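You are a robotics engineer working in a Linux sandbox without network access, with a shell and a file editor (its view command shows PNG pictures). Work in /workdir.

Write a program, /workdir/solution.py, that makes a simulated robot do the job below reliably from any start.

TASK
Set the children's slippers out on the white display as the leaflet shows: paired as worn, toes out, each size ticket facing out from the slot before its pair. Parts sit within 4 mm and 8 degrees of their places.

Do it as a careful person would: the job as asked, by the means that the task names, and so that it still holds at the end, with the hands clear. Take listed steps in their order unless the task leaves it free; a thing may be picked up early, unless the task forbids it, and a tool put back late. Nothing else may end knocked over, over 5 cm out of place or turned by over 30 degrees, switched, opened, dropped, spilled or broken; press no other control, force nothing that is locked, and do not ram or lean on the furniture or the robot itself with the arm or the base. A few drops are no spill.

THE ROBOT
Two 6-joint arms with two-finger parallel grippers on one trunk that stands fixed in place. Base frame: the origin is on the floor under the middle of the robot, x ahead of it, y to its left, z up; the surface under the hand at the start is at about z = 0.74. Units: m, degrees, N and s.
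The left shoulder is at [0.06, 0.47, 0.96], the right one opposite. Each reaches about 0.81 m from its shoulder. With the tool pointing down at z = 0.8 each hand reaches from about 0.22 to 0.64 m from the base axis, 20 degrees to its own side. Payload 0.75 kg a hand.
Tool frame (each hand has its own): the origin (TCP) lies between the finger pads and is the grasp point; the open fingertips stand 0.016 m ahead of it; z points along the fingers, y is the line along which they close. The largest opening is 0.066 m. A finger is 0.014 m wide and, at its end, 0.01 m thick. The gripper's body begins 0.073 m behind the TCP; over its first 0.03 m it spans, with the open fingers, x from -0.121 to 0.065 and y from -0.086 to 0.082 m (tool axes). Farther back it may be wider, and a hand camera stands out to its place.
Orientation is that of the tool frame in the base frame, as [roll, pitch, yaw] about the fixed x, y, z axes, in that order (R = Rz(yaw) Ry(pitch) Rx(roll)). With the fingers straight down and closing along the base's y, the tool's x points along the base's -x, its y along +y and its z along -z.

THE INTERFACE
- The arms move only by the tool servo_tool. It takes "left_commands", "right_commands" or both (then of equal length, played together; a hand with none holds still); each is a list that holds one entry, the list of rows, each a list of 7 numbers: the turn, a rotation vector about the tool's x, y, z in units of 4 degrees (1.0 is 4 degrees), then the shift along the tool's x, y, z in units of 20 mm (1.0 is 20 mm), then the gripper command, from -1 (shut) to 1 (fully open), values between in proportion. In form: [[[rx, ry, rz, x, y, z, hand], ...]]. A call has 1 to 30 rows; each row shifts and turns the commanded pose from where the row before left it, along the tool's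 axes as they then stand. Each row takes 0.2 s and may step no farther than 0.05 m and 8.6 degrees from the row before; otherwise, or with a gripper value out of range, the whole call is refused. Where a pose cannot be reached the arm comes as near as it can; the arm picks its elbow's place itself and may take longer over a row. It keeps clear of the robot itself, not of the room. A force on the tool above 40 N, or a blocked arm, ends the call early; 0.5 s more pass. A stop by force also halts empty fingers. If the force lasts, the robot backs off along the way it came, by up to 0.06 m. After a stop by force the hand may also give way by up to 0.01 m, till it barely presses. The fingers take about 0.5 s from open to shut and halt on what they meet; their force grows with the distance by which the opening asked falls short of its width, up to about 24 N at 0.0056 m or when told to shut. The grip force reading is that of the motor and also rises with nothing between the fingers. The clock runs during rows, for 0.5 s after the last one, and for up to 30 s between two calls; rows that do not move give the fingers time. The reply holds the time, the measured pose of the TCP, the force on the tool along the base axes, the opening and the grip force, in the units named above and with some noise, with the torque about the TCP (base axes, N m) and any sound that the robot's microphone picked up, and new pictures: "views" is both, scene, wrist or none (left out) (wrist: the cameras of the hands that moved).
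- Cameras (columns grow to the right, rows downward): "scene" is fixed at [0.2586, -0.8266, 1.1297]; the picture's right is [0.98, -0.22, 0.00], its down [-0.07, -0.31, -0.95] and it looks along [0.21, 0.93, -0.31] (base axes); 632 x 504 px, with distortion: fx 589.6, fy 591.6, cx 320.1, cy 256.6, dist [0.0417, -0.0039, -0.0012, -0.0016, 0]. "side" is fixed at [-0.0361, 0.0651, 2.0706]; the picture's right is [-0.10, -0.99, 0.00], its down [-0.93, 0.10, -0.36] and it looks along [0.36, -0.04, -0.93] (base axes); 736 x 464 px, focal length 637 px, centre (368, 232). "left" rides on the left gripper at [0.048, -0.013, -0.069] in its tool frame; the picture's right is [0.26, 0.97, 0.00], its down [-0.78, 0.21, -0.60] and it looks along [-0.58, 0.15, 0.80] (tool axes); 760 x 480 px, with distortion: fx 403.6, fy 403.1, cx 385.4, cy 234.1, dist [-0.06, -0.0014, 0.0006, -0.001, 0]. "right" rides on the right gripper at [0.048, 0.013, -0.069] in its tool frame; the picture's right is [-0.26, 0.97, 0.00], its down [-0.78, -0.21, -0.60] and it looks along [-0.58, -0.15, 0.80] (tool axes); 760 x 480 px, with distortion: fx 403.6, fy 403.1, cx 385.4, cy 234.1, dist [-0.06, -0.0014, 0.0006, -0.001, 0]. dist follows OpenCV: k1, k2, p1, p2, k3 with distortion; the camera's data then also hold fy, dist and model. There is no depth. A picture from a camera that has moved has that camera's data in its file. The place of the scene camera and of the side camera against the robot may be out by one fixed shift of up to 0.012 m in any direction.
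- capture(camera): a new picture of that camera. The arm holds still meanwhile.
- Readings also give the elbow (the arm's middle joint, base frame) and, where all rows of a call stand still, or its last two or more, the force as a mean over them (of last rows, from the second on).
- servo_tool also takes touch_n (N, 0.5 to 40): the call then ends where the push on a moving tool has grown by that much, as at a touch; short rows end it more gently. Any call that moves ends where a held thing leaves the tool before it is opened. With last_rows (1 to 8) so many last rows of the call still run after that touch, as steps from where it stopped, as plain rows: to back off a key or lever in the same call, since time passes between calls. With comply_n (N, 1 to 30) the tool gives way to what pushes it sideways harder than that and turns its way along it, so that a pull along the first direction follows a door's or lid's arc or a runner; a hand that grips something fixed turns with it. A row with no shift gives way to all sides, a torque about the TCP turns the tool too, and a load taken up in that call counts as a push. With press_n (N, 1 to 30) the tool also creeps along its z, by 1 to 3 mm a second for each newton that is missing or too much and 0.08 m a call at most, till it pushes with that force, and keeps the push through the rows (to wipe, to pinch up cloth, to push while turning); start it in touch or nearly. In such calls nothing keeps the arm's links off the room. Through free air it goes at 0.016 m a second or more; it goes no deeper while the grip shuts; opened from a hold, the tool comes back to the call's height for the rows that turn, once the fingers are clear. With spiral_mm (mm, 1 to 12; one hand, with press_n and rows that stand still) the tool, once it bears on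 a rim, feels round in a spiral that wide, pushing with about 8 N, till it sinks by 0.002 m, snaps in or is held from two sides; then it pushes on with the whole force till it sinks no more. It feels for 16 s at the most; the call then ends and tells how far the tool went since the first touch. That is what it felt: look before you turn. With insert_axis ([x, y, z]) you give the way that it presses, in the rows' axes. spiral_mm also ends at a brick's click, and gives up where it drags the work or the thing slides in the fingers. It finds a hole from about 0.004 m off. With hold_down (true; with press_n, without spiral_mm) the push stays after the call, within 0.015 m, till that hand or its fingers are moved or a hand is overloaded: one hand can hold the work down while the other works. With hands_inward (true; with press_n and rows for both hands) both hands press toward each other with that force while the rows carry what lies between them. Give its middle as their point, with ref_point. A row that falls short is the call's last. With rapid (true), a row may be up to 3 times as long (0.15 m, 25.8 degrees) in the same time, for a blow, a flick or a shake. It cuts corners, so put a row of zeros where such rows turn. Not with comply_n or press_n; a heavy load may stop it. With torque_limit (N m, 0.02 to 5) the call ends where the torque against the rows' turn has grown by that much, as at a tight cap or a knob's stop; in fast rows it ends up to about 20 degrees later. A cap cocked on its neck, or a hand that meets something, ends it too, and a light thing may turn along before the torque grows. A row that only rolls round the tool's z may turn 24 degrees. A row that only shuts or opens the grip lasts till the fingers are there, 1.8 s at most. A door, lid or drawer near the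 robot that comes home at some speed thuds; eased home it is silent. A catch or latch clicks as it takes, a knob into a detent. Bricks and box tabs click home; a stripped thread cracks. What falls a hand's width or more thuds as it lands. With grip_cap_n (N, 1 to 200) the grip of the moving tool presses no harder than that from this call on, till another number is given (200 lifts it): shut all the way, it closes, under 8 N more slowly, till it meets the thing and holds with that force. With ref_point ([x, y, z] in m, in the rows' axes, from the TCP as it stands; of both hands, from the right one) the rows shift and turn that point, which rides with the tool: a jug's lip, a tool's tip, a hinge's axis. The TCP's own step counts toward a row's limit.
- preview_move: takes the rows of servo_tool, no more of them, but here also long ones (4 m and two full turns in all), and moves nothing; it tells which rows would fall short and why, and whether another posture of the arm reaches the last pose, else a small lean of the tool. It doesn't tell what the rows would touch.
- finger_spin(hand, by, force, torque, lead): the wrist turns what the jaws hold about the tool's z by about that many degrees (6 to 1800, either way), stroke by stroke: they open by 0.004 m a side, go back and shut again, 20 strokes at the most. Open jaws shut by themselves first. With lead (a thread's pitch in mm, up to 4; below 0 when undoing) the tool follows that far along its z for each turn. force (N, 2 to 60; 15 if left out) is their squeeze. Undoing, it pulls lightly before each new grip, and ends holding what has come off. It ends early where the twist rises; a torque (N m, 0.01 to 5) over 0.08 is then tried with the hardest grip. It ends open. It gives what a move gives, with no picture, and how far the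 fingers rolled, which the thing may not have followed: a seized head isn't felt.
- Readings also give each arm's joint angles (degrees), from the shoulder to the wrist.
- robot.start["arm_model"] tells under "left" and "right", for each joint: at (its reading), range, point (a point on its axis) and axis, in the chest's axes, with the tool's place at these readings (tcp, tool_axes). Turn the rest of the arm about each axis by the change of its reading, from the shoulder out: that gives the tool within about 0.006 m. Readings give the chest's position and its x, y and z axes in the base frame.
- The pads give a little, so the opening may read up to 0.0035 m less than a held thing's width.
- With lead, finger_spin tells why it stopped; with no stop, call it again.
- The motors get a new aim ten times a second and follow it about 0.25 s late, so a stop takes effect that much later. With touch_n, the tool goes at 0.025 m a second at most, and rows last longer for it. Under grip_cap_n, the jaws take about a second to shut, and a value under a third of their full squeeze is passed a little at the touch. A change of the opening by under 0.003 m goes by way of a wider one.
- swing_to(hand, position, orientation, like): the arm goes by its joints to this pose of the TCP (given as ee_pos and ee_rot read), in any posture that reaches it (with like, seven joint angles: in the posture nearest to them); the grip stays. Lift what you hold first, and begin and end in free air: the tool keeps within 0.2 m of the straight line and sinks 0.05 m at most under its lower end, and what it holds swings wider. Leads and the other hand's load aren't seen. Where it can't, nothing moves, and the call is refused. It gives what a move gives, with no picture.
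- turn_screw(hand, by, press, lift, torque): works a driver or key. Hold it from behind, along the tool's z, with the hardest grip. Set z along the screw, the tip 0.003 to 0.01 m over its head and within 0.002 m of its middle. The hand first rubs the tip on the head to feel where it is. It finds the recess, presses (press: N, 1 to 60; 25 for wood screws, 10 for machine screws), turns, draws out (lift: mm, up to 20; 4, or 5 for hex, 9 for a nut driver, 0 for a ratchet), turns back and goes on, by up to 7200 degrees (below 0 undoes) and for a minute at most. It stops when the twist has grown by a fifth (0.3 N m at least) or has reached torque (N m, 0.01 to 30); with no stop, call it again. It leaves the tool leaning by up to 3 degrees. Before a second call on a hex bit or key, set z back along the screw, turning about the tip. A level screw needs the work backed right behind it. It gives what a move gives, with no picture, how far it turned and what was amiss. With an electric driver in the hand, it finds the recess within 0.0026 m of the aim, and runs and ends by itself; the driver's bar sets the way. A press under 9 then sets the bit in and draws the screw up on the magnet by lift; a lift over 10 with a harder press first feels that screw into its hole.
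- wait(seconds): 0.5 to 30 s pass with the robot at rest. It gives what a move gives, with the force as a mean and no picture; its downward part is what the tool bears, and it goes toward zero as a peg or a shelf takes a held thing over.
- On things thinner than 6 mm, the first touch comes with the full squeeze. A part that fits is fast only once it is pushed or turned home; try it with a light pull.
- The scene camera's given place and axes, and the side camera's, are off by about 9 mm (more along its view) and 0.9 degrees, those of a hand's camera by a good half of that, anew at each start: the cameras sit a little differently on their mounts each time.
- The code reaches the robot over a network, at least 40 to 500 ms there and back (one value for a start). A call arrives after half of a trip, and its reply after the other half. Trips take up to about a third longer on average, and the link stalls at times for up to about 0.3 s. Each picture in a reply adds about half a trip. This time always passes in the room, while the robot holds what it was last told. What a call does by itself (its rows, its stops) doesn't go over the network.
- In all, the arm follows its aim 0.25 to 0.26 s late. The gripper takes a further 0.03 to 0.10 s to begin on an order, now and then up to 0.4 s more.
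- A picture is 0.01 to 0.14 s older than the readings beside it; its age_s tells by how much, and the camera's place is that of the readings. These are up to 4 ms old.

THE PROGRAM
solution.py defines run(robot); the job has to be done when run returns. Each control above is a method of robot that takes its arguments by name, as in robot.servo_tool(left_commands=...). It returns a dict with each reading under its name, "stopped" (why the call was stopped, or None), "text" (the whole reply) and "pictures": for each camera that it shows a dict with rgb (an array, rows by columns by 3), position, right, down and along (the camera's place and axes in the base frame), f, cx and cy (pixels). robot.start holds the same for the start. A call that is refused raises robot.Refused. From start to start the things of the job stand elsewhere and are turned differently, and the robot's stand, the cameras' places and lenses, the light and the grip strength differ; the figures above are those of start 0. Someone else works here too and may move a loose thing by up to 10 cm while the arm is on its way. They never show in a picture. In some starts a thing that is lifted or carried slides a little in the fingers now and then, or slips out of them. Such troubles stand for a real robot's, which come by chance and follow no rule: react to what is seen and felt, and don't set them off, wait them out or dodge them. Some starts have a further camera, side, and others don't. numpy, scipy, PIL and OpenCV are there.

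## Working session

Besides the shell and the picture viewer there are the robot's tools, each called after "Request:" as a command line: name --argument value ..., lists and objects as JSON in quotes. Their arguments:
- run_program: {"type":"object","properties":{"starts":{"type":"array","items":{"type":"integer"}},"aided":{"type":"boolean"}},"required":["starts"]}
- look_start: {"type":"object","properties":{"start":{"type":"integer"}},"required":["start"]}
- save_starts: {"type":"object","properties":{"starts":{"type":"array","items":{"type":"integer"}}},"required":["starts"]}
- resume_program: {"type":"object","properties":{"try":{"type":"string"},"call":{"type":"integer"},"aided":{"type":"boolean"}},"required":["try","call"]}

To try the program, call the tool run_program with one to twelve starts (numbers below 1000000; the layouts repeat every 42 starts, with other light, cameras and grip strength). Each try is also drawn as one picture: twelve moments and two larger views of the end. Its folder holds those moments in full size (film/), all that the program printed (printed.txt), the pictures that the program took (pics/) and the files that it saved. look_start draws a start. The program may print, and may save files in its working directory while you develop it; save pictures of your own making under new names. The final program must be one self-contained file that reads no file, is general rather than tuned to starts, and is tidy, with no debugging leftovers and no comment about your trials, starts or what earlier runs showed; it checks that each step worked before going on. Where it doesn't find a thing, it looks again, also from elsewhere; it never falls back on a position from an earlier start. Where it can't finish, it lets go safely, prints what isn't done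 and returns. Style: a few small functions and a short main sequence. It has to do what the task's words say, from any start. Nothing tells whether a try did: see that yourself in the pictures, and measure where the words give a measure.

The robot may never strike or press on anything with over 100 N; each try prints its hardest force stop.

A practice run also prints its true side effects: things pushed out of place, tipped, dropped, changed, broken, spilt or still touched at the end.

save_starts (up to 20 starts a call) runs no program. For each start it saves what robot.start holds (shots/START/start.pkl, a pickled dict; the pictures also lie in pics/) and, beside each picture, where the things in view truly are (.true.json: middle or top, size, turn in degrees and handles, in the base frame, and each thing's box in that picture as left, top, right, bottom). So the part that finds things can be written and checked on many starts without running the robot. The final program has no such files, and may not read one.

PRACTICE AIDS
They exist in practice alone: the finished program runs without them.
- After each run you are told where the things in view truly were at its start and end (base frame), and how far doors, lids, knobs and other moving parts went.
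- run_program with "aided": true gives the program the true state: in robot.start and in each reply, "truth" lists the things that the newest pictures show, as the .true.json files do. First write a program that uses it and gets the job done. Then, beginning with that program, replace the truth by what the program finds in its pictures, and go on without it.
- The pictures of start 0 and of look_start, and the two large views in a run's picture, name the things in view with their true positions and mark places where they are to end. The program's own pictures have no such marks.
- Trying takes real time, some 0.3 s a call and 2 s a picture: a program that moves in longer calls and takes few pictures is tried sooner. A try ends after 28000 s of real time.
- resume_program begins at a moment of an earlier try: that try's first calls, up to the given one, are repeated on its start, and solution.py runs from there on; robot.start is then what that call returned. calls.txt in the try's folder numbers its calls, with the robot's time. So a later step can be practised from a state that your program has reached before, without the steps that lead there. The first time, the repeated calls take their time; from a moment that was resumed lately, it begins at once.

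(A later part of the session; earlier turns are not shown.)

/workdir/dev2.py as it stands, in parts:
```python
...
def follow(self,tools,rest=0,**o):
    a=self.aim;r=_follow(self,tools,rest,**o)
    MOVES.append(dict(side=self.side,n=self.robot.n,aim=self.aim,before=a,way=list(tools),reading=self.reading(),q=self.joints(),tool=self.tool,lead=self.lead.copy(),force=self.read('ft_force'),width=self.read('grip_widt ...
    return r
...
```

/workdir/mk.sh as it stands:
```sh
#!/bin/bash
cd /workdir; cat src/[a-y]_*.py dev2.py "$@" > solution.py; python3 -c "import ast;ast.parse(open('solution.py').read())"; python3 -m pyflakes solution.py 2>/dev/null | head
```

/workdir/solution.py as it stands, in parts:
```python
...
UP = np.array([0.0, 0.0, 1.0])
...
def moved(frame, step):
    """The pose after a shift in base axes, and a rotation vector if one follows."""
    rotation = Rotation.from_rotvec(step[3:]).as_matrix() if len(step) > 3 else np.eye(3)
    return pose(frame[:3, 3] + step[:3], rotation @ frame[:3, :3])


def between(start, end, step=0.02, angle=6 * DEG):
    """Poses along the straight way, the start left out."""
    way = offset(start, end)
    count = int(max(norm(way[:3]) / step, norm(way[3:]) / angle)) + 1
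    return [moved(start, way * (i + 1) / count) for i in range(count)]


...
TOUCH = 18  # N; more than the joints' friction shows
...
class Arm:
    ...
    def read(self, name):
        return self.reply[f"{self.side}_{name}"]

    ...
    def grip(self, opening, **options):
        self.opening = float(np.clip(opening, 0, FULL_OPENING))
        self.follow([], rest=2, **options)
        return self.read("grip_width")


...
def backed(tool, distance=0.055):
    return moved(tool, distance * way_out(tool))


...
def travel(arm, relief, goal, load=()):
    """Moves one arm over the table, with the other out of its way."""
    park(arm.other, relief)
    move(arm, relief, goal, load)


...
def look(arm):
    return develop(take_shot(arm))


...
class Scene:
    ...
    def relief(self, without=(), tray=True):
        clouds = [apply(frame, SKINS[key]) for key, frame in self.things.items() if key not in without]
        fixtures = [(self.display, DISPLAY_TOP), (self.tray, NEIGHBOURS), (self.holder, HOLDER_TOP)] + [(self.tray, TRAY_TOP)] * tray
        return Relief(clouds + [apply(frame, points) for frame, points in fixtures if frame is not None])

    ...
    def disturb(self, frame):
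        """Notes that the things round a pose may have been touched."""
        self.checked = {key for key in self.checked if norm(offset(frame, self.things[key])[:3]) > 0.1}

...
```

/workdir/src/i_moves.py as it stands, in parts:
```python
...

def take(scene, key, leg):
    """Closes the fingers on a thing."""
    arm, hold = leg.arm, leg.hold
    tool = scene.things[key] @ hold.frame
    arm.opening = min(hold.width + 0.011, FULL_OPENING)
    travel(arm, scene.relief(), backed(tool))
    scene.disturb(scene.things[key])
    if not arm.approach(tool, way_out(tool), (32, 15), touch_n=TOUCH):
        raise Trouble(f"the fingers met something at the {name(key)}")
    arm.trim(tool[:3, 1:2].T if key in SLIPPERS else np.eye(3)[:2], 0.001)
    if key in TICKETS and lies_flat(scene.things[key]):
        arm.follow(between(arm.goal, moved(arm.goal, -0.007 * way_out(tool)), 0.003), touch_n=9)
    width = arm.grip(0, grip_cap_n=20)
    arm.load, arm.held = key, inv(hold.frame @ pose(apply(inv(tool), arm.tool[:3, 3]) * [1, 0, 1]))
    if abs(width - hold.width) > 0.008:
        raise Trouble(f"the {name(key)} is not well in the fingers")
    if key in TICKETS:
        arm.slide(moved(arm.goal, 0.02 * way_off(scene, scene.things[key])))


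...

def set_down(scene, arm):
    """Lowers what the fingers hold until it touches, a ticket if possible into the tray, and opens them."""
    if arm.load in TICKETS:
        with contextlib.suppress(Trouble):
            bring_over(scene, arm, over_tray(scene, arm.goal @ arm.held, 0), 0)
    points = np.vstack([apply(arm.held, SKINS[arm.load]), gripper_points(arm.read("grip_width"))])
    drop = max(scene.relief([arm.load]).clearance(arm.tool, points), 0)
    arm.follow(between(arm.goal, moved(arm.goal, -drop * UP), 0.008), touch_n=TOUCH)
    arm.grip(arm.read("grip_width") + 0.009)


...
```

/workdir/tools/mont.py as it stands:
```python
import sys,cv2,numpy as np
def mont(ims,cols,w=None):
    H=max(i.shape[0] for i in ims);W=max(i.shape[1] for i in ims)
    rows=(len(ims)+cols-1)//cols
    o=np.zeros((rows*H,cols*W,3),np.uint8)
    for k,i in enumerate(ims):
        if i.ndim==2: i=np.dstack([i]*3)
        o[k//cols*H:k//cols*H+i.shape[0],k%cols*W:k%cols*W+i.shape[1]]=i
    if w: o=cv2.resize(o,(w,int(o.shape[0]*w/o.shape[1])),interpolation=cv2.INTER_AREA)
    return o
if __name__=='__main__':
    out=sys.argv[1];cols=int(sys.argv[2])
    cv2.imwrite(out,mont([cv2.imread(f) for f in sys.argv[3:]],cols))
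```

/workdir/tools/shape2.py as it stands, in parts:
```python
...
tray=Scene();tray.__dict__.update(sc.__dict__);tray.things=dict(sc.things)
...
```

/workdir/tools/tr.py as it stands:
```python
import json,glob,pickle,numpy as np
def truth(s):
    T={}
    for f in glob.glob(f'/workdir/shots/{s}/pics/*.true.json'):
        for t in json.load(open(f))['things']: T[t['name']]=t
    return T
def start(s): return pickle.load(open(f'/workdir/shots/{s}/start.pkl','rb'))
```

```bash
cd /workdir; sed -n 260,480p src/g_scene.py; cat dev2.py
```

```text
def track(scene, key, views):
    """Corrects the place of a thing from new views, and tells whether it was there."""
    frame, relief = scene.things[key], scene.relief([key])
    if key in TICKETS:
        found = read_ticket(scene, key, ticket_near(frame, views, relief), views, frame)
    else:
        ways = [level_slipper] + [tilted_slipper] * scene.is_propped(frame)
        found = max((way(scene, key, frame, views, relief) for way in ways), key=lambda one: one.support)
    there = is_there(scene, key, found, views)
    if there:
        scene.things[key] = found.frame
    return there


def track_tray(scene, views):
    """Follows the light tray, which creeps when it is touched."""
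    starts = [scene.tray @ pose([x * MM, 0, 0]) for x in (0, -5, 5, -10, 10, 15)]
    spread, relief = STANDING * [0.2, 0.1, 0.1, 0.1, 0.1, 0.02], scene.relief(tray=False)
    found, = best_fits(TRAY_EDGES, starts, views, (3, 2, 1.5), relief, spread)
    if found.support > 0.5:
        scene.tray = found.frame


def track_holder(scene, views, guesses=()):
    """Follows the holder, which is dragged when a ticket is drawn, and moves the tickets in it along."""
    starts = [*guesses, *(scene.holder @ pose([x, 0, 0]) for x in (-0.01, 0, 0.01))]
    found = seek(HOLDER_EDGES, starts, nearest(views, starts[0][:3, 3], 4), scene.relief())
    if found.support > SEEN:
        for key in TICKETS:
            inside = inv(scene.holder) @ scene.things.get(key, np.eye(4))
            if any(norm(offset(slot, inside)[:3]) < 0.008 for slot in HOLDER_SLOTS):
                scene.things[key] = found.frame @ inside
        scene.holder = found.frame


def accept(scene, views, fits):
    """Enters the best of these fits that show their things and lie clear of the others."""
    for found, key in sorted(fits, key=lambda entry: -entry[0].support):
        free = all(norm(offset(found.frame, other)[:3]) > 0.03 for other in scene.things.values())
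        near = nearest(views, found.frame[:3, 3] + 0.03 * UP, 5)
        if key not in scene.things and free and is_there(scene, key, found, near):
            scene.things[key] = found.frame
            if key in SLIPPERS:
                scene.patterns.setdefault(key, pattern(key, found.frame, near))


def find_slippers(scene, views):
    """Seeks the slippers that have not been found before by their marks, standing flat."""
    relief = scene.relief()
    for foot in FEET:
        missing, fits = [(kind, foot) for kind in KINDS if (kind, foot) not in scene.patterns], []
        for disc in discs(scene, views, foot) if missing else []:
            starts = [scene.standing(disc - turn(2, yaw) @ DISC, yaw) for yaw in np.arange(0, 360, 15) * DEG]
            fits += [(seek(SLIPPERS[key], starts, nearest(views, disc, 5), relief), key) for key in missing]
        accept(scene, views, fits)


def find_tickets(scene, views):
    """Seeks the missing tickets in the holder's slots."""
    for start in (scene.holder @ slot for slot in HOLDER_SLOTS):
        near = nearest([view for view in views if apply(inv(start), view.eye)[0] < -0.04], start[:3, 3] + 0.035 * UP, 4)
        found = fit(TICKET, start, near, (4, 2.5, 1.5), scene.relief())
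        accept(scene, near, [(found, key) for key in TICKETS])


def colour_maps(views, darkest, lit, tolerance):
    """For each pixel, how well it agrees with a colour in light that is stronger by up to lit."""
    gaps = [colour_gap(view.shade, np.float32(darkest), lit) for view in views]
    return [cv2.GaussianBlur(np.exp(-(gap / tolerance) ** 2), (0, 0), 1.5) * view.free for view, gap in zip(views, gaps)]


def read_maps(views, maps, points):
    """What the views' maps hold at a table of points: the mean over those that show each."""
    total = count = 0
    for view, values in zip(views, maps):
        pixels = view.project(points)
        total = total + cv2.remap(values, pixels, None, cv2.INTER_LINEAR)
        count = count + cv2.remap(view.free, pixels, None, cv2.INTER_NEAREST)
    return total / (count + 0.5)


def likely_spots(scene, views, maps, height, count, chance):
    """Random points on top of all that is known, most of them where the colour shows at this height above."""
    relief, spots = scene.relief(), grid(MAP_X, MAP_Y, [0])
    spots[:, 2] = relief.tight[relief.cells(spots)]
    odds = read_maps(views, maps, spots.reshape(len(MAP_X), -1, 3) + height * UP)
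    odds = cv2.blur(odds, (int(height / MAP_CELL),) * 2).ravel() ** 2
    back, aside, _ = apply(inv(scene.display), spots).T
    within = (spots[:, 0] > 0.28) & (back < np.where(np.abs(aside) < 0.33, 0.2, 0.3))
    odds = odds * np.where(spots[:, 2] > TABLE_Z + 0.04, 0.1, 1) * within + 1e-9
    return chance.choice(spots, count, p=odds / odds.sum()) + chance.normal(size=(count, 3)) * [0.008, 0.008, 0]


def breed(rate, middles, turns, brood, chance):
    """Five unlike poses that rate best after some generations of ever smaller random changes to the best ones."""
    for jolt in (1, 0.8, 0.65, 0.5, 0.35, 0.25, 0):
        axes = turns.as_matrix().transpose(0, 2, 1)
        scores, traits, best = rate(middles, axes, jolt), np.c_[middles / 0.025, 1.2 * axes.reshape(-1, 9)], []
        for _ in range(16):
            best.append(scores.argmax())
            scores[norm(traits - traits[best[-1]], axis=1) < 1] = -np.inf
        parents = np.repeat(best, brood)
        steps = chance.normal(size=(len(parents), 6)) * jolt * JOLT * (np.arange(len(parents)) % brood > 0)[:, None]
        middles, turns = middles[parents] + steps[:, :3], Rotation.from_rotvec(steps[:, 3:]) * turns[parents]
    return [pose(middles[i * brood], turns[i * brood].as_matrix()) for i in range(5)]


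def ticket_guesses(scene, views, kind, count=12000):
    """Rough poses whose outline has the ticket's colour inside and not outside."""
    chance, maps = np.random.default_rng(0), colour_maps(views, TICKET_COLOURS[kind], DAYLIGHT, 0.25)

    def rate(middles, axes, _):
        inside, beside = (read_maps(views, maps, middles[:, None] + points @ axes) for points in (TICKET_PLAIN, TICKET_BESIDE))
        return inside.sum(1) - beside.sum(1)

    spots, angles = likely_spots(scene, views, maps, 0.005, count, chance), chance.uniform(-np.pi, np.pi, (count, 3)) * [1, 0.5, 0]
    angles[::2, 1], angles[::3, 2] = np.pi / 2, np.pi / 2
    spots[:, 2] += 0.002 + chance.uniform(0, 0.025, count) * np.cos(angles[:, 1])
    return [middle @ inv(TICKET_MIDDLE) for middle in breed(rate, spots, Rotation.from_euler("ZYX", angles), 300, chance)]


def slipper_guesses(scene, views, key, count=6000):
    """Rough poses, resting on what is known, that have the slipper's colour inside a clear outline, and its mark."""
    chance, relief = np.random.default_rng(len(views)), scene.relief()
    maps = colour_maps(views, np.subtract(SLIPPER_COLOURS[key[0]], 0.8), 1.0, 0.4)
    marks = [cv2.GaussianBlur(disc_mask(view, key[1]).astype(np.float32), (0, 0), 10) for view in views]
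    layers = [np.dstack([cv2.blur(view.shade, (5, 5)), values, view.free]) for view, values in zip(views, maps)]
    skin = chance.choice(np.dstack([SLIPPERS[key].points - SLIPPER_MIDDLE[:3, 3], SLIPPERS[key].normals]).reshape(-1, 6), 240)

    def rate(middles, axes, jolt):
        points, normals = skin[:, :3] @ axes, skin[:, 3:] @ axes
        placed = (points + middles[:, None]).reshape(-1, 3)
        middles[:, 2] += (relief.tight[relief.cells(placed)] - placed[:, 2]).reshape(len(axes), -1).max(1) - 0.002
        total = seen = 0
        for view, layer in zip(views, layers):
            edge = np.argsort(np.abs(normals @ unit(view.eye - middles)[..., None]), axis=1)[:, :40]
            at, out = np.take_along_axis(points, edge, 1) + middles[:, None], np.take_along_axis(normals, edge, 1)
            inner, outer = (cv2.remap(layer, view.project(at + side * (0.002 + 0.006 * jolt) * out), None, cv2.INTER_NEAREST)
                            for side in (-1, 1))
            contrast = np.minimum(norm(inner[..., :3] - outer[..., :3], axis=2) / 0.35, 1)
            total, seen = total + (inner[..., 3] * outer[..., 4] * contrast).sum(1), seen + (inner * outer)[..., 4].sum(1)
        disc = middles[:, None] + (DISC - SLIPPER_MIDDLE[:3, 3])[None] @ axes
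        return total / (seen + 20) + 0.3 * read_maps(views, marks, disc)[:, 0]

    angles = chance.normal(size=(count, 3)) * np.c_[np.full(count, 9), np.full(count, 0.25), chance.choice((0.2, 1.2), count)]
    middles = breed(rate, likely_spots(scene, views, maps, 0.035, count, chance), Rotation.from_euler("ZYX", angles), 90, chance)
    return [middle @ inv(SLIPPER_MIDDLE) for middle in middles]


def find_stray_slipper(scene, views, key):
    """Seeks a slipper by its colour, however it lies."""
    relief, fits = scene.relief(), []
    for guess in slipper_guesses(scene, views, key)[:4]:
        near = nearest(views, (guess @ SLIPPER_MIDDLE)[:3, 3], 5)
        starts = guess, guess @ pose(axes=turn(2, np.pi))
        fits += [(way(scene, key, start, near, relief), key) for way in (level_slipper, tilted_slipper) for start in starts if near]
    accept(scene, views, fits)


def find_stray_ticket(scene, views, key):
    """Seeks a ticket by its colour, however it lies, and askew in its slot."""
    fits = []
    for guess in ticket_guesses(scene, views, key[0]) + [scene.goal(key), scene.lost.get(key, scene.holder)]:
        near = nearest(views, (guess @ TICKET_MIDDLE)[:3, 3], 5)
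        starts = [guess @ TICKET_MIDDLE @ pose(axes=turn(2, half) @ turn(0, quarter)) @ inv(TICKET_MIDDLE)
                  for half, quarter in grid((0, np.pi), (0, np.pi / 2))]
        fits.append((read_ticket(scene, key, seek(TICKET, starts, near, scene.relief(), LOOSE, 2), near, guess), key))
    accept(scene, views, fits)


def find_display(scene, arms, shots):
    views = [develop(shot) for shot in shots]
    found = find_fixture(views, mosaic(views, 0.77), DISPLAY_PATTERN, DISPLAY_EDGES, np.arange(-9, 10, 1.5))
    if found.support < 0.7:
        raise Trouble("the display was not found")
    scene.display = found.frame
    deck = apply(scene.display, grid(np.arange(20, 170, 10), np.arange(-300, 300, 10), [DECK_Z / MM]) * MM)
    for arm in arms:
        arm.white += colour_at([view for view, shot in zip(views, shots) if shot.arm is arm], deck)


def find_tray(scene, views):
    found = find_fixture(views, mosaic(views, 0.755), TRAY_PATTERN, TRAY_EDGES, np.arange(-30, 31, 1.5))
    if found.support < SEEN:
        raise Trouble("the tray was not found")
    scene.tray = found.frame


def find_holder(views):
    return find_fixture(views, mosaic(views, 0.755), HOLDER_PATTERN, HOLDER_EDGES, np.arange(-90, 90, 6)).frame


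def find_things(scene, views):
    """Follows the known slippers that these views show well, and seeks all that is missing."""
    missing = [key for key in SLIPPERS if key not in scene.things]
    for key, frame in list(scene.things.items()):
        near = nearest(views, frame[:3, 3] + 0.03 * UP, 5)
        if key in SLIPPERS and len(near) >= 3 and not track(scene, key, near):
            scene.lose(key)
    find_slippers(scene, views)
    for key in sorted(SLIPPERS, key=lambda key: key not in missing):
        if key not in missing and key not in scene.things and scene.is_covered(key, scene.lost[key]):
            scene.things[key] = scene.lost[key]
        if key not in scene.things and any((key[0], foot) in scene.patterns for foot in FEET):
            find_stray_slipper(scene, views, key)
    if not all(key in scene.things for key in TICKETS):
        track_holder(scene, views)
        track_holder(scene, views, [find_holder(views)])
        find_tickets(scene, views)
    for key in TICKETS:
        if key not in scene.things:
            find_stray_ticket(scene, views, key)


# ======== dev wrapper
import pickle, time, os, glob, traceback, inspect as _insp
class _Log:
    def append(s,r):
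        s.k=getattr(s,'k',0)+1
        with open('logs_%02d.pkl'%(s.k//25),'ab') as f: pickle.dump(r,f)
LOG=_Log();MOVES=[];STATES=[];CTX={}
def fmt(e): return np.round(np.r_[e[:3]*1e3,np.degrees(e[3:])],1).tolist()
def sk(k): return k[0][:2]+k[1][0].upper()
def note(*a):
    r=CTX['robot'];open('notes.txt','a').write('%d %.0f '%(r.n,r.last['time_s'])+' '.join(map(str,a))+'\n')
class Spy:
    def __init__(s,robot,n=0): s.robot=robot;s.start=s.last=robot.start;s.Refused=robot.Refused;s.n=n;LOG.append(dict(s.start,tag='start'));s.k=0
    def servo_tool(s,**k): s.n+=1;s.last=s.robot.servo_tool(**k);return s.last
    def swing_to(s,**k): s.n+=1;s.last=s.robot.swing_to(**k);return s.last
    def wait(s,**k): s.n+=1;s.last=s.robot.wait(**k);return s.last
    def capture(s,**k):
        s.n+=1;r=s.robot.capture(**k);st=[f.function for f in _insp.stack(0)[1:8]]
        tag=next((f for f in st if f not in('take_shot','look','look_at','<listcomp>')),'')
        LOG.append(dict(s.last,pictures=r['pictures'],truth=r.get('truth'),tag=tag,n=s.n,key=CTX.get('key')));return r
def save(): pickle.dump(MOVES,open('moves.pkl','wb'));pickle.dump(STATES,open('states.pkl','wb'))
_follow=Arm.follow
def follow(self,tools,rest=0,**o):
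    a=self.aim;r=_follow(self,tools,rest,**o)
    MOVES.append(dict(side=self.side,n=self.robot.n,aim=self.aim,before=a,way=list(tools),reading=self.reading(),q=self.joints(),tool=self.tool,lead=self.lead.copy(),force=self.read('ft_force'),width=self.read('grip_width'),stopped=self.reply['stopped'],t=self.reply['time_s'],text=self.reply['text']))
    return r
Arm.follow=follow
def snap(scene,arms):
    STATES.append(pickle.loads(pickle.dumps(dict(n=arms[0].robot.n,scene=scene.__dict__,arms=[{k:({x:y for x,y in v.items() if x!='pictures'} if k=='reply' else v) for k,v in a.__dict__.items() if k not in('robot','other')} for a in arms]))))
_advance,_carry,_inspect,_look_for,_let_go=advance,carry,inspect,look_for,let_go
def advance(scene,arms,keys):
    snap(scene,arms);CTX['scene']=scene
    if len(STATES)==1: pickle.dump(([a.errors for a in arms],[a.white for a in arms],scene.__dict__),open('state.pkl','wb'));note(len(scene.things),'things')
    return _advance(scene,arms,keys)
def carry(scene,key,leg):
    z=leg.hold.frame[:3,2];CTX['key']=key
    note('carry',sk(key),leg.arm.side,'%d/%d'%(round(np.degrees(np.arcsin(-z[0]))),round(np.degrees(np.arctan2(z[1],-z[2])))),scene.things[key][:3,3].round(3),'->',leg.place[:3,3].round(3));_carry(scene,key,leg)
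def inspect(scene,arms,key):
    b=scene.things[key];CTX['key']=key;_inspect(scene,arms,key)
    note('  seen',sk(key),'change',fmt(offset(b,scene.things[key])),*(['ERR',fmt(offset(scene.goal(key),scene.things[key])),scene.in_place(key)] if norm(offset(scene.goal(key),scene.things[key])[:3])<.02 else []))
def look_for(scene,arms,key):
    CTX['key']=key;note('look_for',sk(key));_look_for(scene,arms,key);f=scene.things[key];note('  found',f[:3,3].round(3),'tilt %.0f'%np.degrees(np.arccos(min(1,f[2,2]))))
_gauge=gauge_ticket
def gauge_ticket(scene,arm):
    h=arm.held;f=_gauge(scene,arm);m=moved(scene.goal(arm.load),.014*UP)
    note('    gauge slip',fmt(offset(arm.tool@h,arm.tool@arm.held)),*(['mouth',fmt(offset(m,f))] if norm(offset(m,f)[:3])<.03 else []),(arm.reply['stopped'] or '')[30:70]);return f
_Trouble=Trouble.__init__
def _ti(s,m): note('TROUBLE',m);_Trouble(s,m)
Trouble.__init__=_ti
def restore(robot,run,n):
    best=None
    for d in glob.glob(f'/workdir/runs/{run}_*/'):
        if not os.path.exists(d+'states.pkl'): continue
        for st in pickle.load(open(d+'states.pkl','rb')):
            gap=sum(np.abs(np.subtract(a['reply'][a['side']+'_joint angles'],robot.start[a['side']+'_joint angles'])).max() for a in st['arms'])+.01*abs(max(a['reply']['time_s'] for a in st['arms'])-robot.start['time_s'])
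            if best is None or gap<best[0]: best=gap,st,d
    gap,st,d=best;spy=CTX['robot']=Spy(robot,st['n']);scene=Scene();scene.__dict__.update(st['scene']);arms=[]
    for k in SLIPPERS: scene.patterns.setdefault(k,np.zeros(VAMPS[k].size))
    for a in st['arms']:
        arm=Arm.__new__(Arm);arm.adrift=False;arm.__dict__.update(a);arm.robot=spy;arms.append(arm)
    arms[0].other,arms[1].other=arms[1],arms[0];note('restored',d,st['n'],'gap %.2f'%gap);open('from.txt','w').write(d)
    return spy,scene,arms
_run=run
def run(robot):
    CTX['robot']=Spy(robot)
    try: _run(CTX['robot'])
    except SystemExit: pass
    except Exception: traceback.print_exc()
    finally: save()
```

```bash
cd /workdir; cat tools/stat.py; python3 tools/stat.py 031 2>&1 | tail -40; cat tools/dv.py | head -120; df -h /workdir | tail -1; du -sh runs
```

```text
import sys,glob,re,numpy as np
for d in sorted(sum((glob.glob(f'/workdir/runs/{r}_*/') for r in sys.argv[1:]),[])):
    L=open(d+'notes.txt').read().splitlines();print('==',d.split('/')[-2],L[-1].split()[:2]);pend={};last=None;out=[]
    for l in L:
        w=l.split()
        if w[2]=='carry':
            last=w[3]+' '+w[4][0]+w[5];pend[w[3]]=last
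        elif w[2]=='seen':
            v=[np.array(eval(x)) for x in re.findall(r'\[.*?\]',l)];k=w[3]
            if k[2]=='T':
                if k in pend and len(v)>1: out.append(f'{pend.pop(k)} z{v[1][2]:.1f} r{v[1][3]:.0f}')
                continue
            if k in pend:
                p=pend.pop(k)
                if len(v)>1: out.append(f'{p} ({v[1][0]:.1f},{v[1][1]:.1f},{v[1][5]:.0f})')
            elif len(v)>1 and np.hypot(*v[0][:2])>1.4: out.append(f'~{k}({v[0][0]:.1f},{v[0][1]:.1f})')
        elif w[2]=='TROUBLE': out.append('!'+w[0]+' '+' '.join(w[3:])[:90].replace('the ','').replace('arm was stopped: stopped in ',''))
    print(' | '.join(out))
== 031_start46 ['660', '1207']
puL l24/6 (-0.7,-0.1,-0) | puR l12/0 (-1.0,-0.0,-0) | piL l0/0 (-0.9,-0.9,-0) | piR l0/0 (-1.3,-0.6,-0) | blR l34/12 (-0.3,1.3,-0) | blL r34/-6 (1.3,1.5,1) | grR r24/0 (0.8,1.6,-1) | grL r12/0 (0.1,0.1,-0) | puT l-30/0 z0.0 r0 | grT r-25/0 z0.4 r-0 | piT l-25/0 z0.3 r-0 | blT r-35/0 z0.2 r0
== 031_start50 ['689', '1373']
puL l34/6 (-0.3,-0.3,0) | puR l24/0 (-0.7,0.1,-0) | piL l12/0 (0.8,-0.6,0) | piR l0/0 (-1.0,0.1,-0) | blR r42/-12 (0.6,-0.2,0) | blL r24/-6 (0.5,-0.6,1) | grR r12/-6 (-1.6,0.4,-0) | grL r0/-6 (0.1,-0.5,0) | puT l-30/0 z-0.6 r0 | grT r-25/0 z0.1 r-0 | piT l-30/0 z0.4 r0 | blT r-30/0 z-0.1 r-0
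== 031_start51 ['794', '1460']
puL l24/0 (-4.7,-0.7,1) | puL l24/0 (0.6,0.9,-0) | !138 right row 30 (right hand): held thing left tool; t | puR l12/0 (-1.9,0.8,0) | piL l0/-6 (-0.1,0.7,1) | piR l0/0 (0.3,-0.9,-3) | !273 left row 9 (left hand): held thing left tool;  | !296 left row 19 (left hand): held thing left tool; the | blL r34/-6 (0.2,-0.5,1) | blR l34/6 (0.3,1.4,0) | !413 left row 9 (left hand): held thing left tool;  | grR r24/0 (0.4,-2.3,-1) | grL r12/-12 (0.1,0.7,0) | puT l-25/0 z1.4 r-0 | grT r-25/0 z0.2 r0 | piT l-25/0 z-0.1 r-0 | blT r-30/0 z0.4 r0 | ~piR(-1.7,0.7)
== 031_start52 ['719', '1486']
puL l12/6 (-0.7,0.1,-0) | puR l12/0 (-0.0,0.8,-0) | piL l0/0 (0.9,-0.4,0) | piR l0/0 (-1.0,-0.2,-0) | !220 left row 10 (left hand): held thing left tool; the | blL l42/18 (2.1,-1.9,0) | grR r34/-6 (0.3,0.8,-0) | blL l42/18 (-0.6,0.0,0) | blR l24/12 (0.8,1.4,1) | grL r12/-12 (1.3,1.2,-0) | puT l-25/0 z-0.2 r-0 | grT r-25/0 z0.2 r-0 | piT l-20/0 z-0.2 r0 | blT l-25/0 z0.3 r0
== 031_start55 ['723', '1365']
puL l24/0 (0.1,-0.4,0) | puR l12/0 (-0.4,0.2,0) | piL l0/0 (2.6,-0.6,0) | piL l12/0 (-1.1,0.1,0) | piR l0/0 (1.2,-0.5,-0) | blR l42/6 (-1.3,0.3,-0) | blL r34/-6 (-0.4,-1.1,1) | grR r24/0 (1.2,-0.3,-1) | grL r12/-6 (0.1,0.4,-0) | puT l-35/0 z-0.1 r-0 | grT r-25/0 z0.4 r0 | piT l-25/0 z0.3 r-0 | blT r-30/0 z0.9 r-0
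== 031_start56 ['684', '1544']
puL l24/0 (0.8,-0.5,-0) | puR l12/0 (1.4,-1.4,0) | piL l0/-6 (1.1,-1.0,0) | piR l0/0 (-0.8,-0.4,-1) | blL r34/-12 (-0.8,-0.2,-0) | blR l42/6 (-0.9,1.4,0) | grR r24/-6 (-0.2,-0.0,-0) | grL r12/-6 (0.6,0.7,0) | puT l-40/0 z0.2 r-0 | grT r-25/0 z0.2 r0 | piT l-25/0 z0.7 r-0 | blT r-35/0 z-0.2 r-0
== 031_start58 ['757', '1525']
!98 left purple slipper is not well in fingers | puL l24/0 (1.2,1.1,0) | puR l12/0 (0.8,0.2,0) | !191 left row 30 (left hand): held thing left tool; the | !212 left pink slipper is not where it was | piL l0/0 (-1.7,0.3,1) | piR l0/0 (-1.5,0.7,-0) | blR l34/12 (0.1,1.6,1) | blL r34/-12 (-0.4,1.4,1) | grR r24/0 (-2.1,0.8,-0) | grL r12/-6 (0.2,1.3,0) | puT l-30/0 z-0.0 r-0 | grT r-30/0 z0.4 r-0 | piT l-25/0 z0.2 r-0 | blT r-50/0 z0.2 r-0 | ~grR(0.7,1.9) | grR r34/6 (0.8,-1.9,0)
== 031_start62 ['684', '1282']
puL l12/0 (-0.3,0.0,-0) | puR l12/0 (-0.2,0.4,-0) | piL l0/0 (0.8,-0.3,-0) | piR l0/0 (-1.1,-0.1,-0) | blL l34/18 (1.1,0.2,1) | grR r34/0 (1.5,-0.1,0) | blR l24/12 (0.4,1.0,-0) | ~grR(2.4,1.1) | grL r12/-6 (-1.1,0.2,1) | ~grR(-4.0,-2.7) | puT l-30/0 z0.0 r-0 | grT r-25/0 z-0.2 r0 | piT l-20/0 z1.4 r-0 | blT l-30/0 z0.6 r-0
import sys,glob,pickle,time,os;sys.path.insert(0,'/workdir/tools')
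for f in sorted(glob.glob('/workdir/src/[a-y]_*.py')): exec(compile(open(f).read(),f,'exec'))
exec(open('/workdir/dev0.py').read())
from mont import mont
from tr import truth,start
def gam(im,g=.65): return (255*(im/255.)**g).astype(np.uint8)
def log(run):
    if os.path.exists(rdir(run)+'log.pkl'): return pickle.load(open(rdir(run)+'log.pkl','rb'))
    return list(records(run))
def records(run):
    for n in sorted(glob.glob(rdir(run)+'logs*.pkl')):
        f=open(n,'rb')
        while f.peek(1): yield pickle.load(f)
class Fake:
    def __init__(s,st): s.start=st
    def capture(s,camera): return s.r
def shots_of(L,st=None):
    R=Fake(L[0] if st is None else start(st));A={h:Arm(R,h) for h in SIDES};out=[]
    for r in L:
        h=next(iter(r['pictures']))
        if h not in A or r['tag']=='start': continue
        a=A[h];a.reply=R.r=r;out.append(take_shot(a));out[-1].picture['r']=r
    return list(A.values()),out
def dev(s):
    v=develop(s);v.r=s.picture['r'];v.tag=v.r['tag'];v.side=s.arm.side;v.shot=s;return v
def replay(L,st=0,errors=ERR0):
    A,S=shots_of(L,st)
    for a in A: a.errors=errors[a.side]
    return [dev(s) for s in S]
def loadrun(run):
    L=log(run);A,S=shots_of(L);f=rdir(run)+'err.pkl'
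    if not os.path.exists(f): calibrate(A,S[:26]);pickle.dump([a.errors for a in A],open(f,'wb'))
    for a,e in zip(A,pickle.load(open(f,'rb'))): a.errors=e
    T={}
    for r in L[:27]:
        for t in r.get('truth') or []: T[t['name']]=t
    return A,[dev(s) for s in S],T
def dots(im,v,P,c=(0,255,255),s=1,o=(0,0)):
    for u in v.project(P): cv2.circle(im,tuple(int(x) for x in np.round((u-o+.5)*s-.5)),0,c,-1)
def bgr(v): return gam(v.rgb[...,::-1]).copy()
def out(ims,cols,w=1520,name='a'): cv2.imwrite(f'/workdir/v/{name}.png',mont(ims,cols,w))
np.set_printoptions(precision=2,suppress=True,linewidth=160)
def rdir(run): return sorted(glob.glob(f'/workdir/runs/{run}*/'),key=len)[0]
U=np.r_[np.full(6,DEG),np.full(3,MM),np.full(3,DEG)]
R17=['017_start7','017_start40','017_start3','017_start36']
def loadstate(run):
    L=log(run);A,S=shots_of(L);e,w,d=pickle.load(open(rdir(run)+'state.pkl','rb'));sc=Scene();sc.__dict__.update(d)
    for a,x,y in zip(A,e,w): a.errors=x;a.white=y
    return A,S,sc
def outline(im,v,shape,frame,relief=None,c=(0,255,255)):
    p,n,_=shape.edges(apply(inv(frame),v.eye));p=apply(frame,p)
    if relief is not None: p=p[relief.in_sight(p,v.eye)]
    dots(im,v,p,c)
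def moves(run,a=0,b=9999):
    for m in pickle.load(open(rdir(run)+'moves.pkl','rb')):
        if a<=m['n']<=b: print(m['n'],m['side'][0],m['t'],len(m['way']),'goal',(m['way'][-1][:3,3]*1e3).round(1) if m['way'] else '-','err',(offset(m['way'][-1],m['tool'])/U[6:]).round(1) if m['way'] else (m['tool'][:3,3]*1e3).round(1),'lead',(m['lead']/DEG).round(1),'F',m['force'],m['width'],(m['stopped'] or '')[:60])
def timeline(run,tol=.0015):
    last={}
    for r in log(run):
        for t in r.get('truth') or []:
            n=t['name']
            if not('small' in n or 'ticket' in n or 'tray' in n): continue
            if n in last and (norm(np.subtract(t['centre'],last[n]['centre']))>tol or abs(t['yaw']-last[n]['yaw'])>1.5) and r['tag'] not in('held',): print(r.get('n'),r['tag'],n.replace('small ',''),last[n]['centre'],'->',t['centre'],t['yaw'],t.get('tilt'),'(seen',last[n]['n'],')')
            if r['tag'] not in('held',): last[n]=dict(t,n=r.get('n'))
def tkey(T,k): return next((t for t in T if k[0] in t['name'] and (k[1]+'-foot' in t['name'] and 'small' in t['name'] or k[1]=='ticket' and 'size ticket' in t['name'])),None)
def tframe(t): return pose([*t['centre'][:2],t['foot_top_z'][0]],turn(2,np.radians(t['yaw']-90)))
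def align(sc,T):
    K=[k for k in sc.things if tkey(T,k)];P=np.array([tframe(tkey(T,k))[:3,3] for k in K]);Q=np.array([sc.things[k][:3,3] for k in K]);ok=norm(Q-P-np.median(Q-P,0),axis=1)<.011
    R=Rotation.align_vectors(Q[ok]-Q[ok].mean(0),P[ok]-P[ok].mean(0))[0].as_matrix();X=pose(Q[ok].mean(0)-R@P[ok].mean(0),R)
    return X,{k[0][:2]+k[1][0].upper():round(float(e),1) for k,e in zip(K,norm(apply(X,P)-Q,axis=1)*1e3)}
def states(run): return pickle.load(open(rdir(run)+'states.pkl','rb'))
def state_at(run,n):
    st=[s for s in states(run) if s['n']<=n][-1];sc=Scene();sc.__dict__.update(st['scene']);A=[]
    for a in st['arms']:
        x=Arm.__new__(Arm);x.__dict__.update(a);A.append(x)
    A[0].other,A[1].other=A[1],A[0]
    return sc,A
def views_of(run,test=lambda r:True):
    A={a.side:a for a in state_at(run,99999)[1]}
    for r in records(run):
        if r['tag']=='start' or not test(r): continue
        a=A[next(iter(r['pictures']))];a.reply=r;s=Shot(a,dict(r['pictures'][a.side],r=r),a.joints(),a.read('grip_width'));yield dev(s)
def sk(k): return k[0][:2]+k[1][0].upper()
def rviews(run,test=lambda r:True,base=None):
    src=base or open(rdir(run)+'from.txt').read().strip('/').split('/')[-1]
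    A={a.side:a for a in state_at(src,99999)[1]}
    for r in records(run):
        if r['tag']=='start' or not test(r): continue
        a=A[next(iter(r['pictures']))];a.reply=r;s=Shot(a,dict(r['pictures'][a.side],r=r),a.joints(),a.read('grip_width'));yield dev(s)
def crop(v,p,r=90,s=2,im=None):
    u=v.project(np.array([p]))[0];im=bgr(v) if im is None else im
    return cv2.warpAffine(im,np.array([[s,0,s*(r-u[0])],[0,s,s*(r-u[1])]],float),(2*r*s,2*r*s))
def tdesc(f):
    m=(f@TICKET_MIDDLE)[:3,3];return '%s n%s up%s'%((m*1e3).round(0),(-f[:3,0]).round(2),f[:3,2].round(2))
def rstate(run,n):
    S=states(run);st=[s for s in S if s['n']<=n];st=st[-1] if st else S[0];sc=Scene();sc.__dict__.update(st['scene']);A=[]
    for a in st['arms']:
        x=Arm.__new__(Arm);x.__dict__.update(a);A.append(x)
    A[0].other,A[1].other=A[1],A[0]
    return sc,A

def sdesc(f): return '%s %s'%(((f@pose(.025*UP))[:3,3]*1e3).round(0),Rotation.from_matrix(f[:3,:3]).as_euler('ZYX',degrees=True).round(0))
def bench(f):
    st,rs,key,t,fr=pickle.load(open(f,'rb'));sc=Scene();sc.__dict__.update(st['scene']);A={};V=[]
    for a in st['arms']:
        x=Arm.__new__(Arm);x.__dict__.update(a);A[x.side]=x
    for r in rs:
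        a=A[next(iter(r['pictures']))];a.reply=r;V.append(dev(Shot(a,dict(r['pictures'][a.side],r=r),a.joints(),a.read('grip_width'))))
    return sc,list(A.values()),V,key,t,fr
def gap(a,b): e=offset(a@SLIPPER_MIDDLE,b@SLIPPER_MIDDLE);return norm(e[:3])*1e3,norm(e[3:])/DEG
/dev/vda        252G   10G   72G  13% /
7.7G	runs
```

```bash
cd /workdir; cat tools/ed.py; python3 - <<'E'
import re
p='src/i_moves.py';s=open(p).read()
s=s.replace('''    travel(arm, scene.relief(), backed(tool))
    scene.disturb(scene.things[key])
''','''    travel(arm, scene.relief(), backed(tool))
    check_unmoved(scene, key, look(arm))
    scene.disturb(scene.things[key])
''')
s=s.replace('''def take(scene, key, leg):''','''def check_unmoved(scene, key, view):
    """A last look from over a thing, which someone may have moved while the arm was on its way."""
    return True


def take(scene, key, leg):''')
s=s.replace('''    arm.follow(between(arm.goal, moved(arm.goal, -drop * UP), 0.008), touch_n=TOUCH)
    arm.grip(arm.read("grip_width") + 0.009)
''','''    arm.follow(between(arm.goal, moved(arm.goal, -drop * UP), 0.008), touch_n=TOUCH)
''')
s=s.replace('''            set_down(scene, arm)
        back =''','''            set_down(scene, arm)
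        arm.grip(arm.read("grip_width") + 0.012)
        back =''')
s=s.replace('''a ticket if possible into the tray, and opens them."""''','''a ticket if possible into the tray."""''')
open(p,'w').write(s)
p='dev2.py';s=open(p).read()
s=s.replace('''_gauge=gauge_ticket''','''_cu=check_unmoved
def check_unmoved(scene,key,view):
    with open('last.pkl','ab') as f: pickle.dump(dict(key=key,scene=scene.__dict__,n=CTX['robot'].n),f)
    return _cu(scene,key,view)
_gauge=gauge_ticket''')
open(p,'w').write(s)
E
./mk.sh; grep -n "def let_go" -A18 solution.py | head -30
```

```text
def sub(f,a,b):
    f='/workdir/src/'+f if '/' not in f else f
    s=open(f).read();assert s.count(a)==1,(f,a,s.count(a));open(f,'w').write(s.replace(a,b))
def span(f,a,z,b):
    f='/workdir/src/'+f if '/' not in f else f
    s=open(f).read();i=s.index(a);j=s.index(z,i) if z else len(s);open(f,'w').write(s[:i]+b+s[j:])
1564:def let_go(scene, arm):
1565-    """Sets down what the fingers still hold, and takes the hand clear."""
1566-    if arm.load is not None:
1567-        holding = arm.grip(0) > 0.02
1568-        if holding:
1569-            set_down(scene, arm)
1570-        arm.grip(arm.read("grip_width") + 0.012)
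1571-        back = offset(arm.tool @ arm.held, scene.things[arm.load])[:3] * (not holding)  # a fall is noticed late
1572-        scene.things[arm.load] = moved(arm.tool @ arm.held, unit(back) * min(norm(back), 0.06))
1573-        scene.lose(arm.load)
1574-        arm.load = None
1575-    if scene.relief().clearance(arm.tool, gripper_points(arm.opening), wide=True) < 0.07:
1576-        clear = backed(arm.goal) if arm.reaches(backed(arm.goal), arm.goal) else raised(arm, arm.goal, 0.07)
1577-        arm.follow(between(arm.goal, arm.goal if clear is None else clear, 0.012))
1578-
1579-
1580-# ---------------------------------------------------------------- the job
1581-
1582-STEPS = [[(kind, foot) for kind in pair for foot in FEET] for pair in (("pink", "purple"), ("black", "grey"))] + [TICKETS]
```

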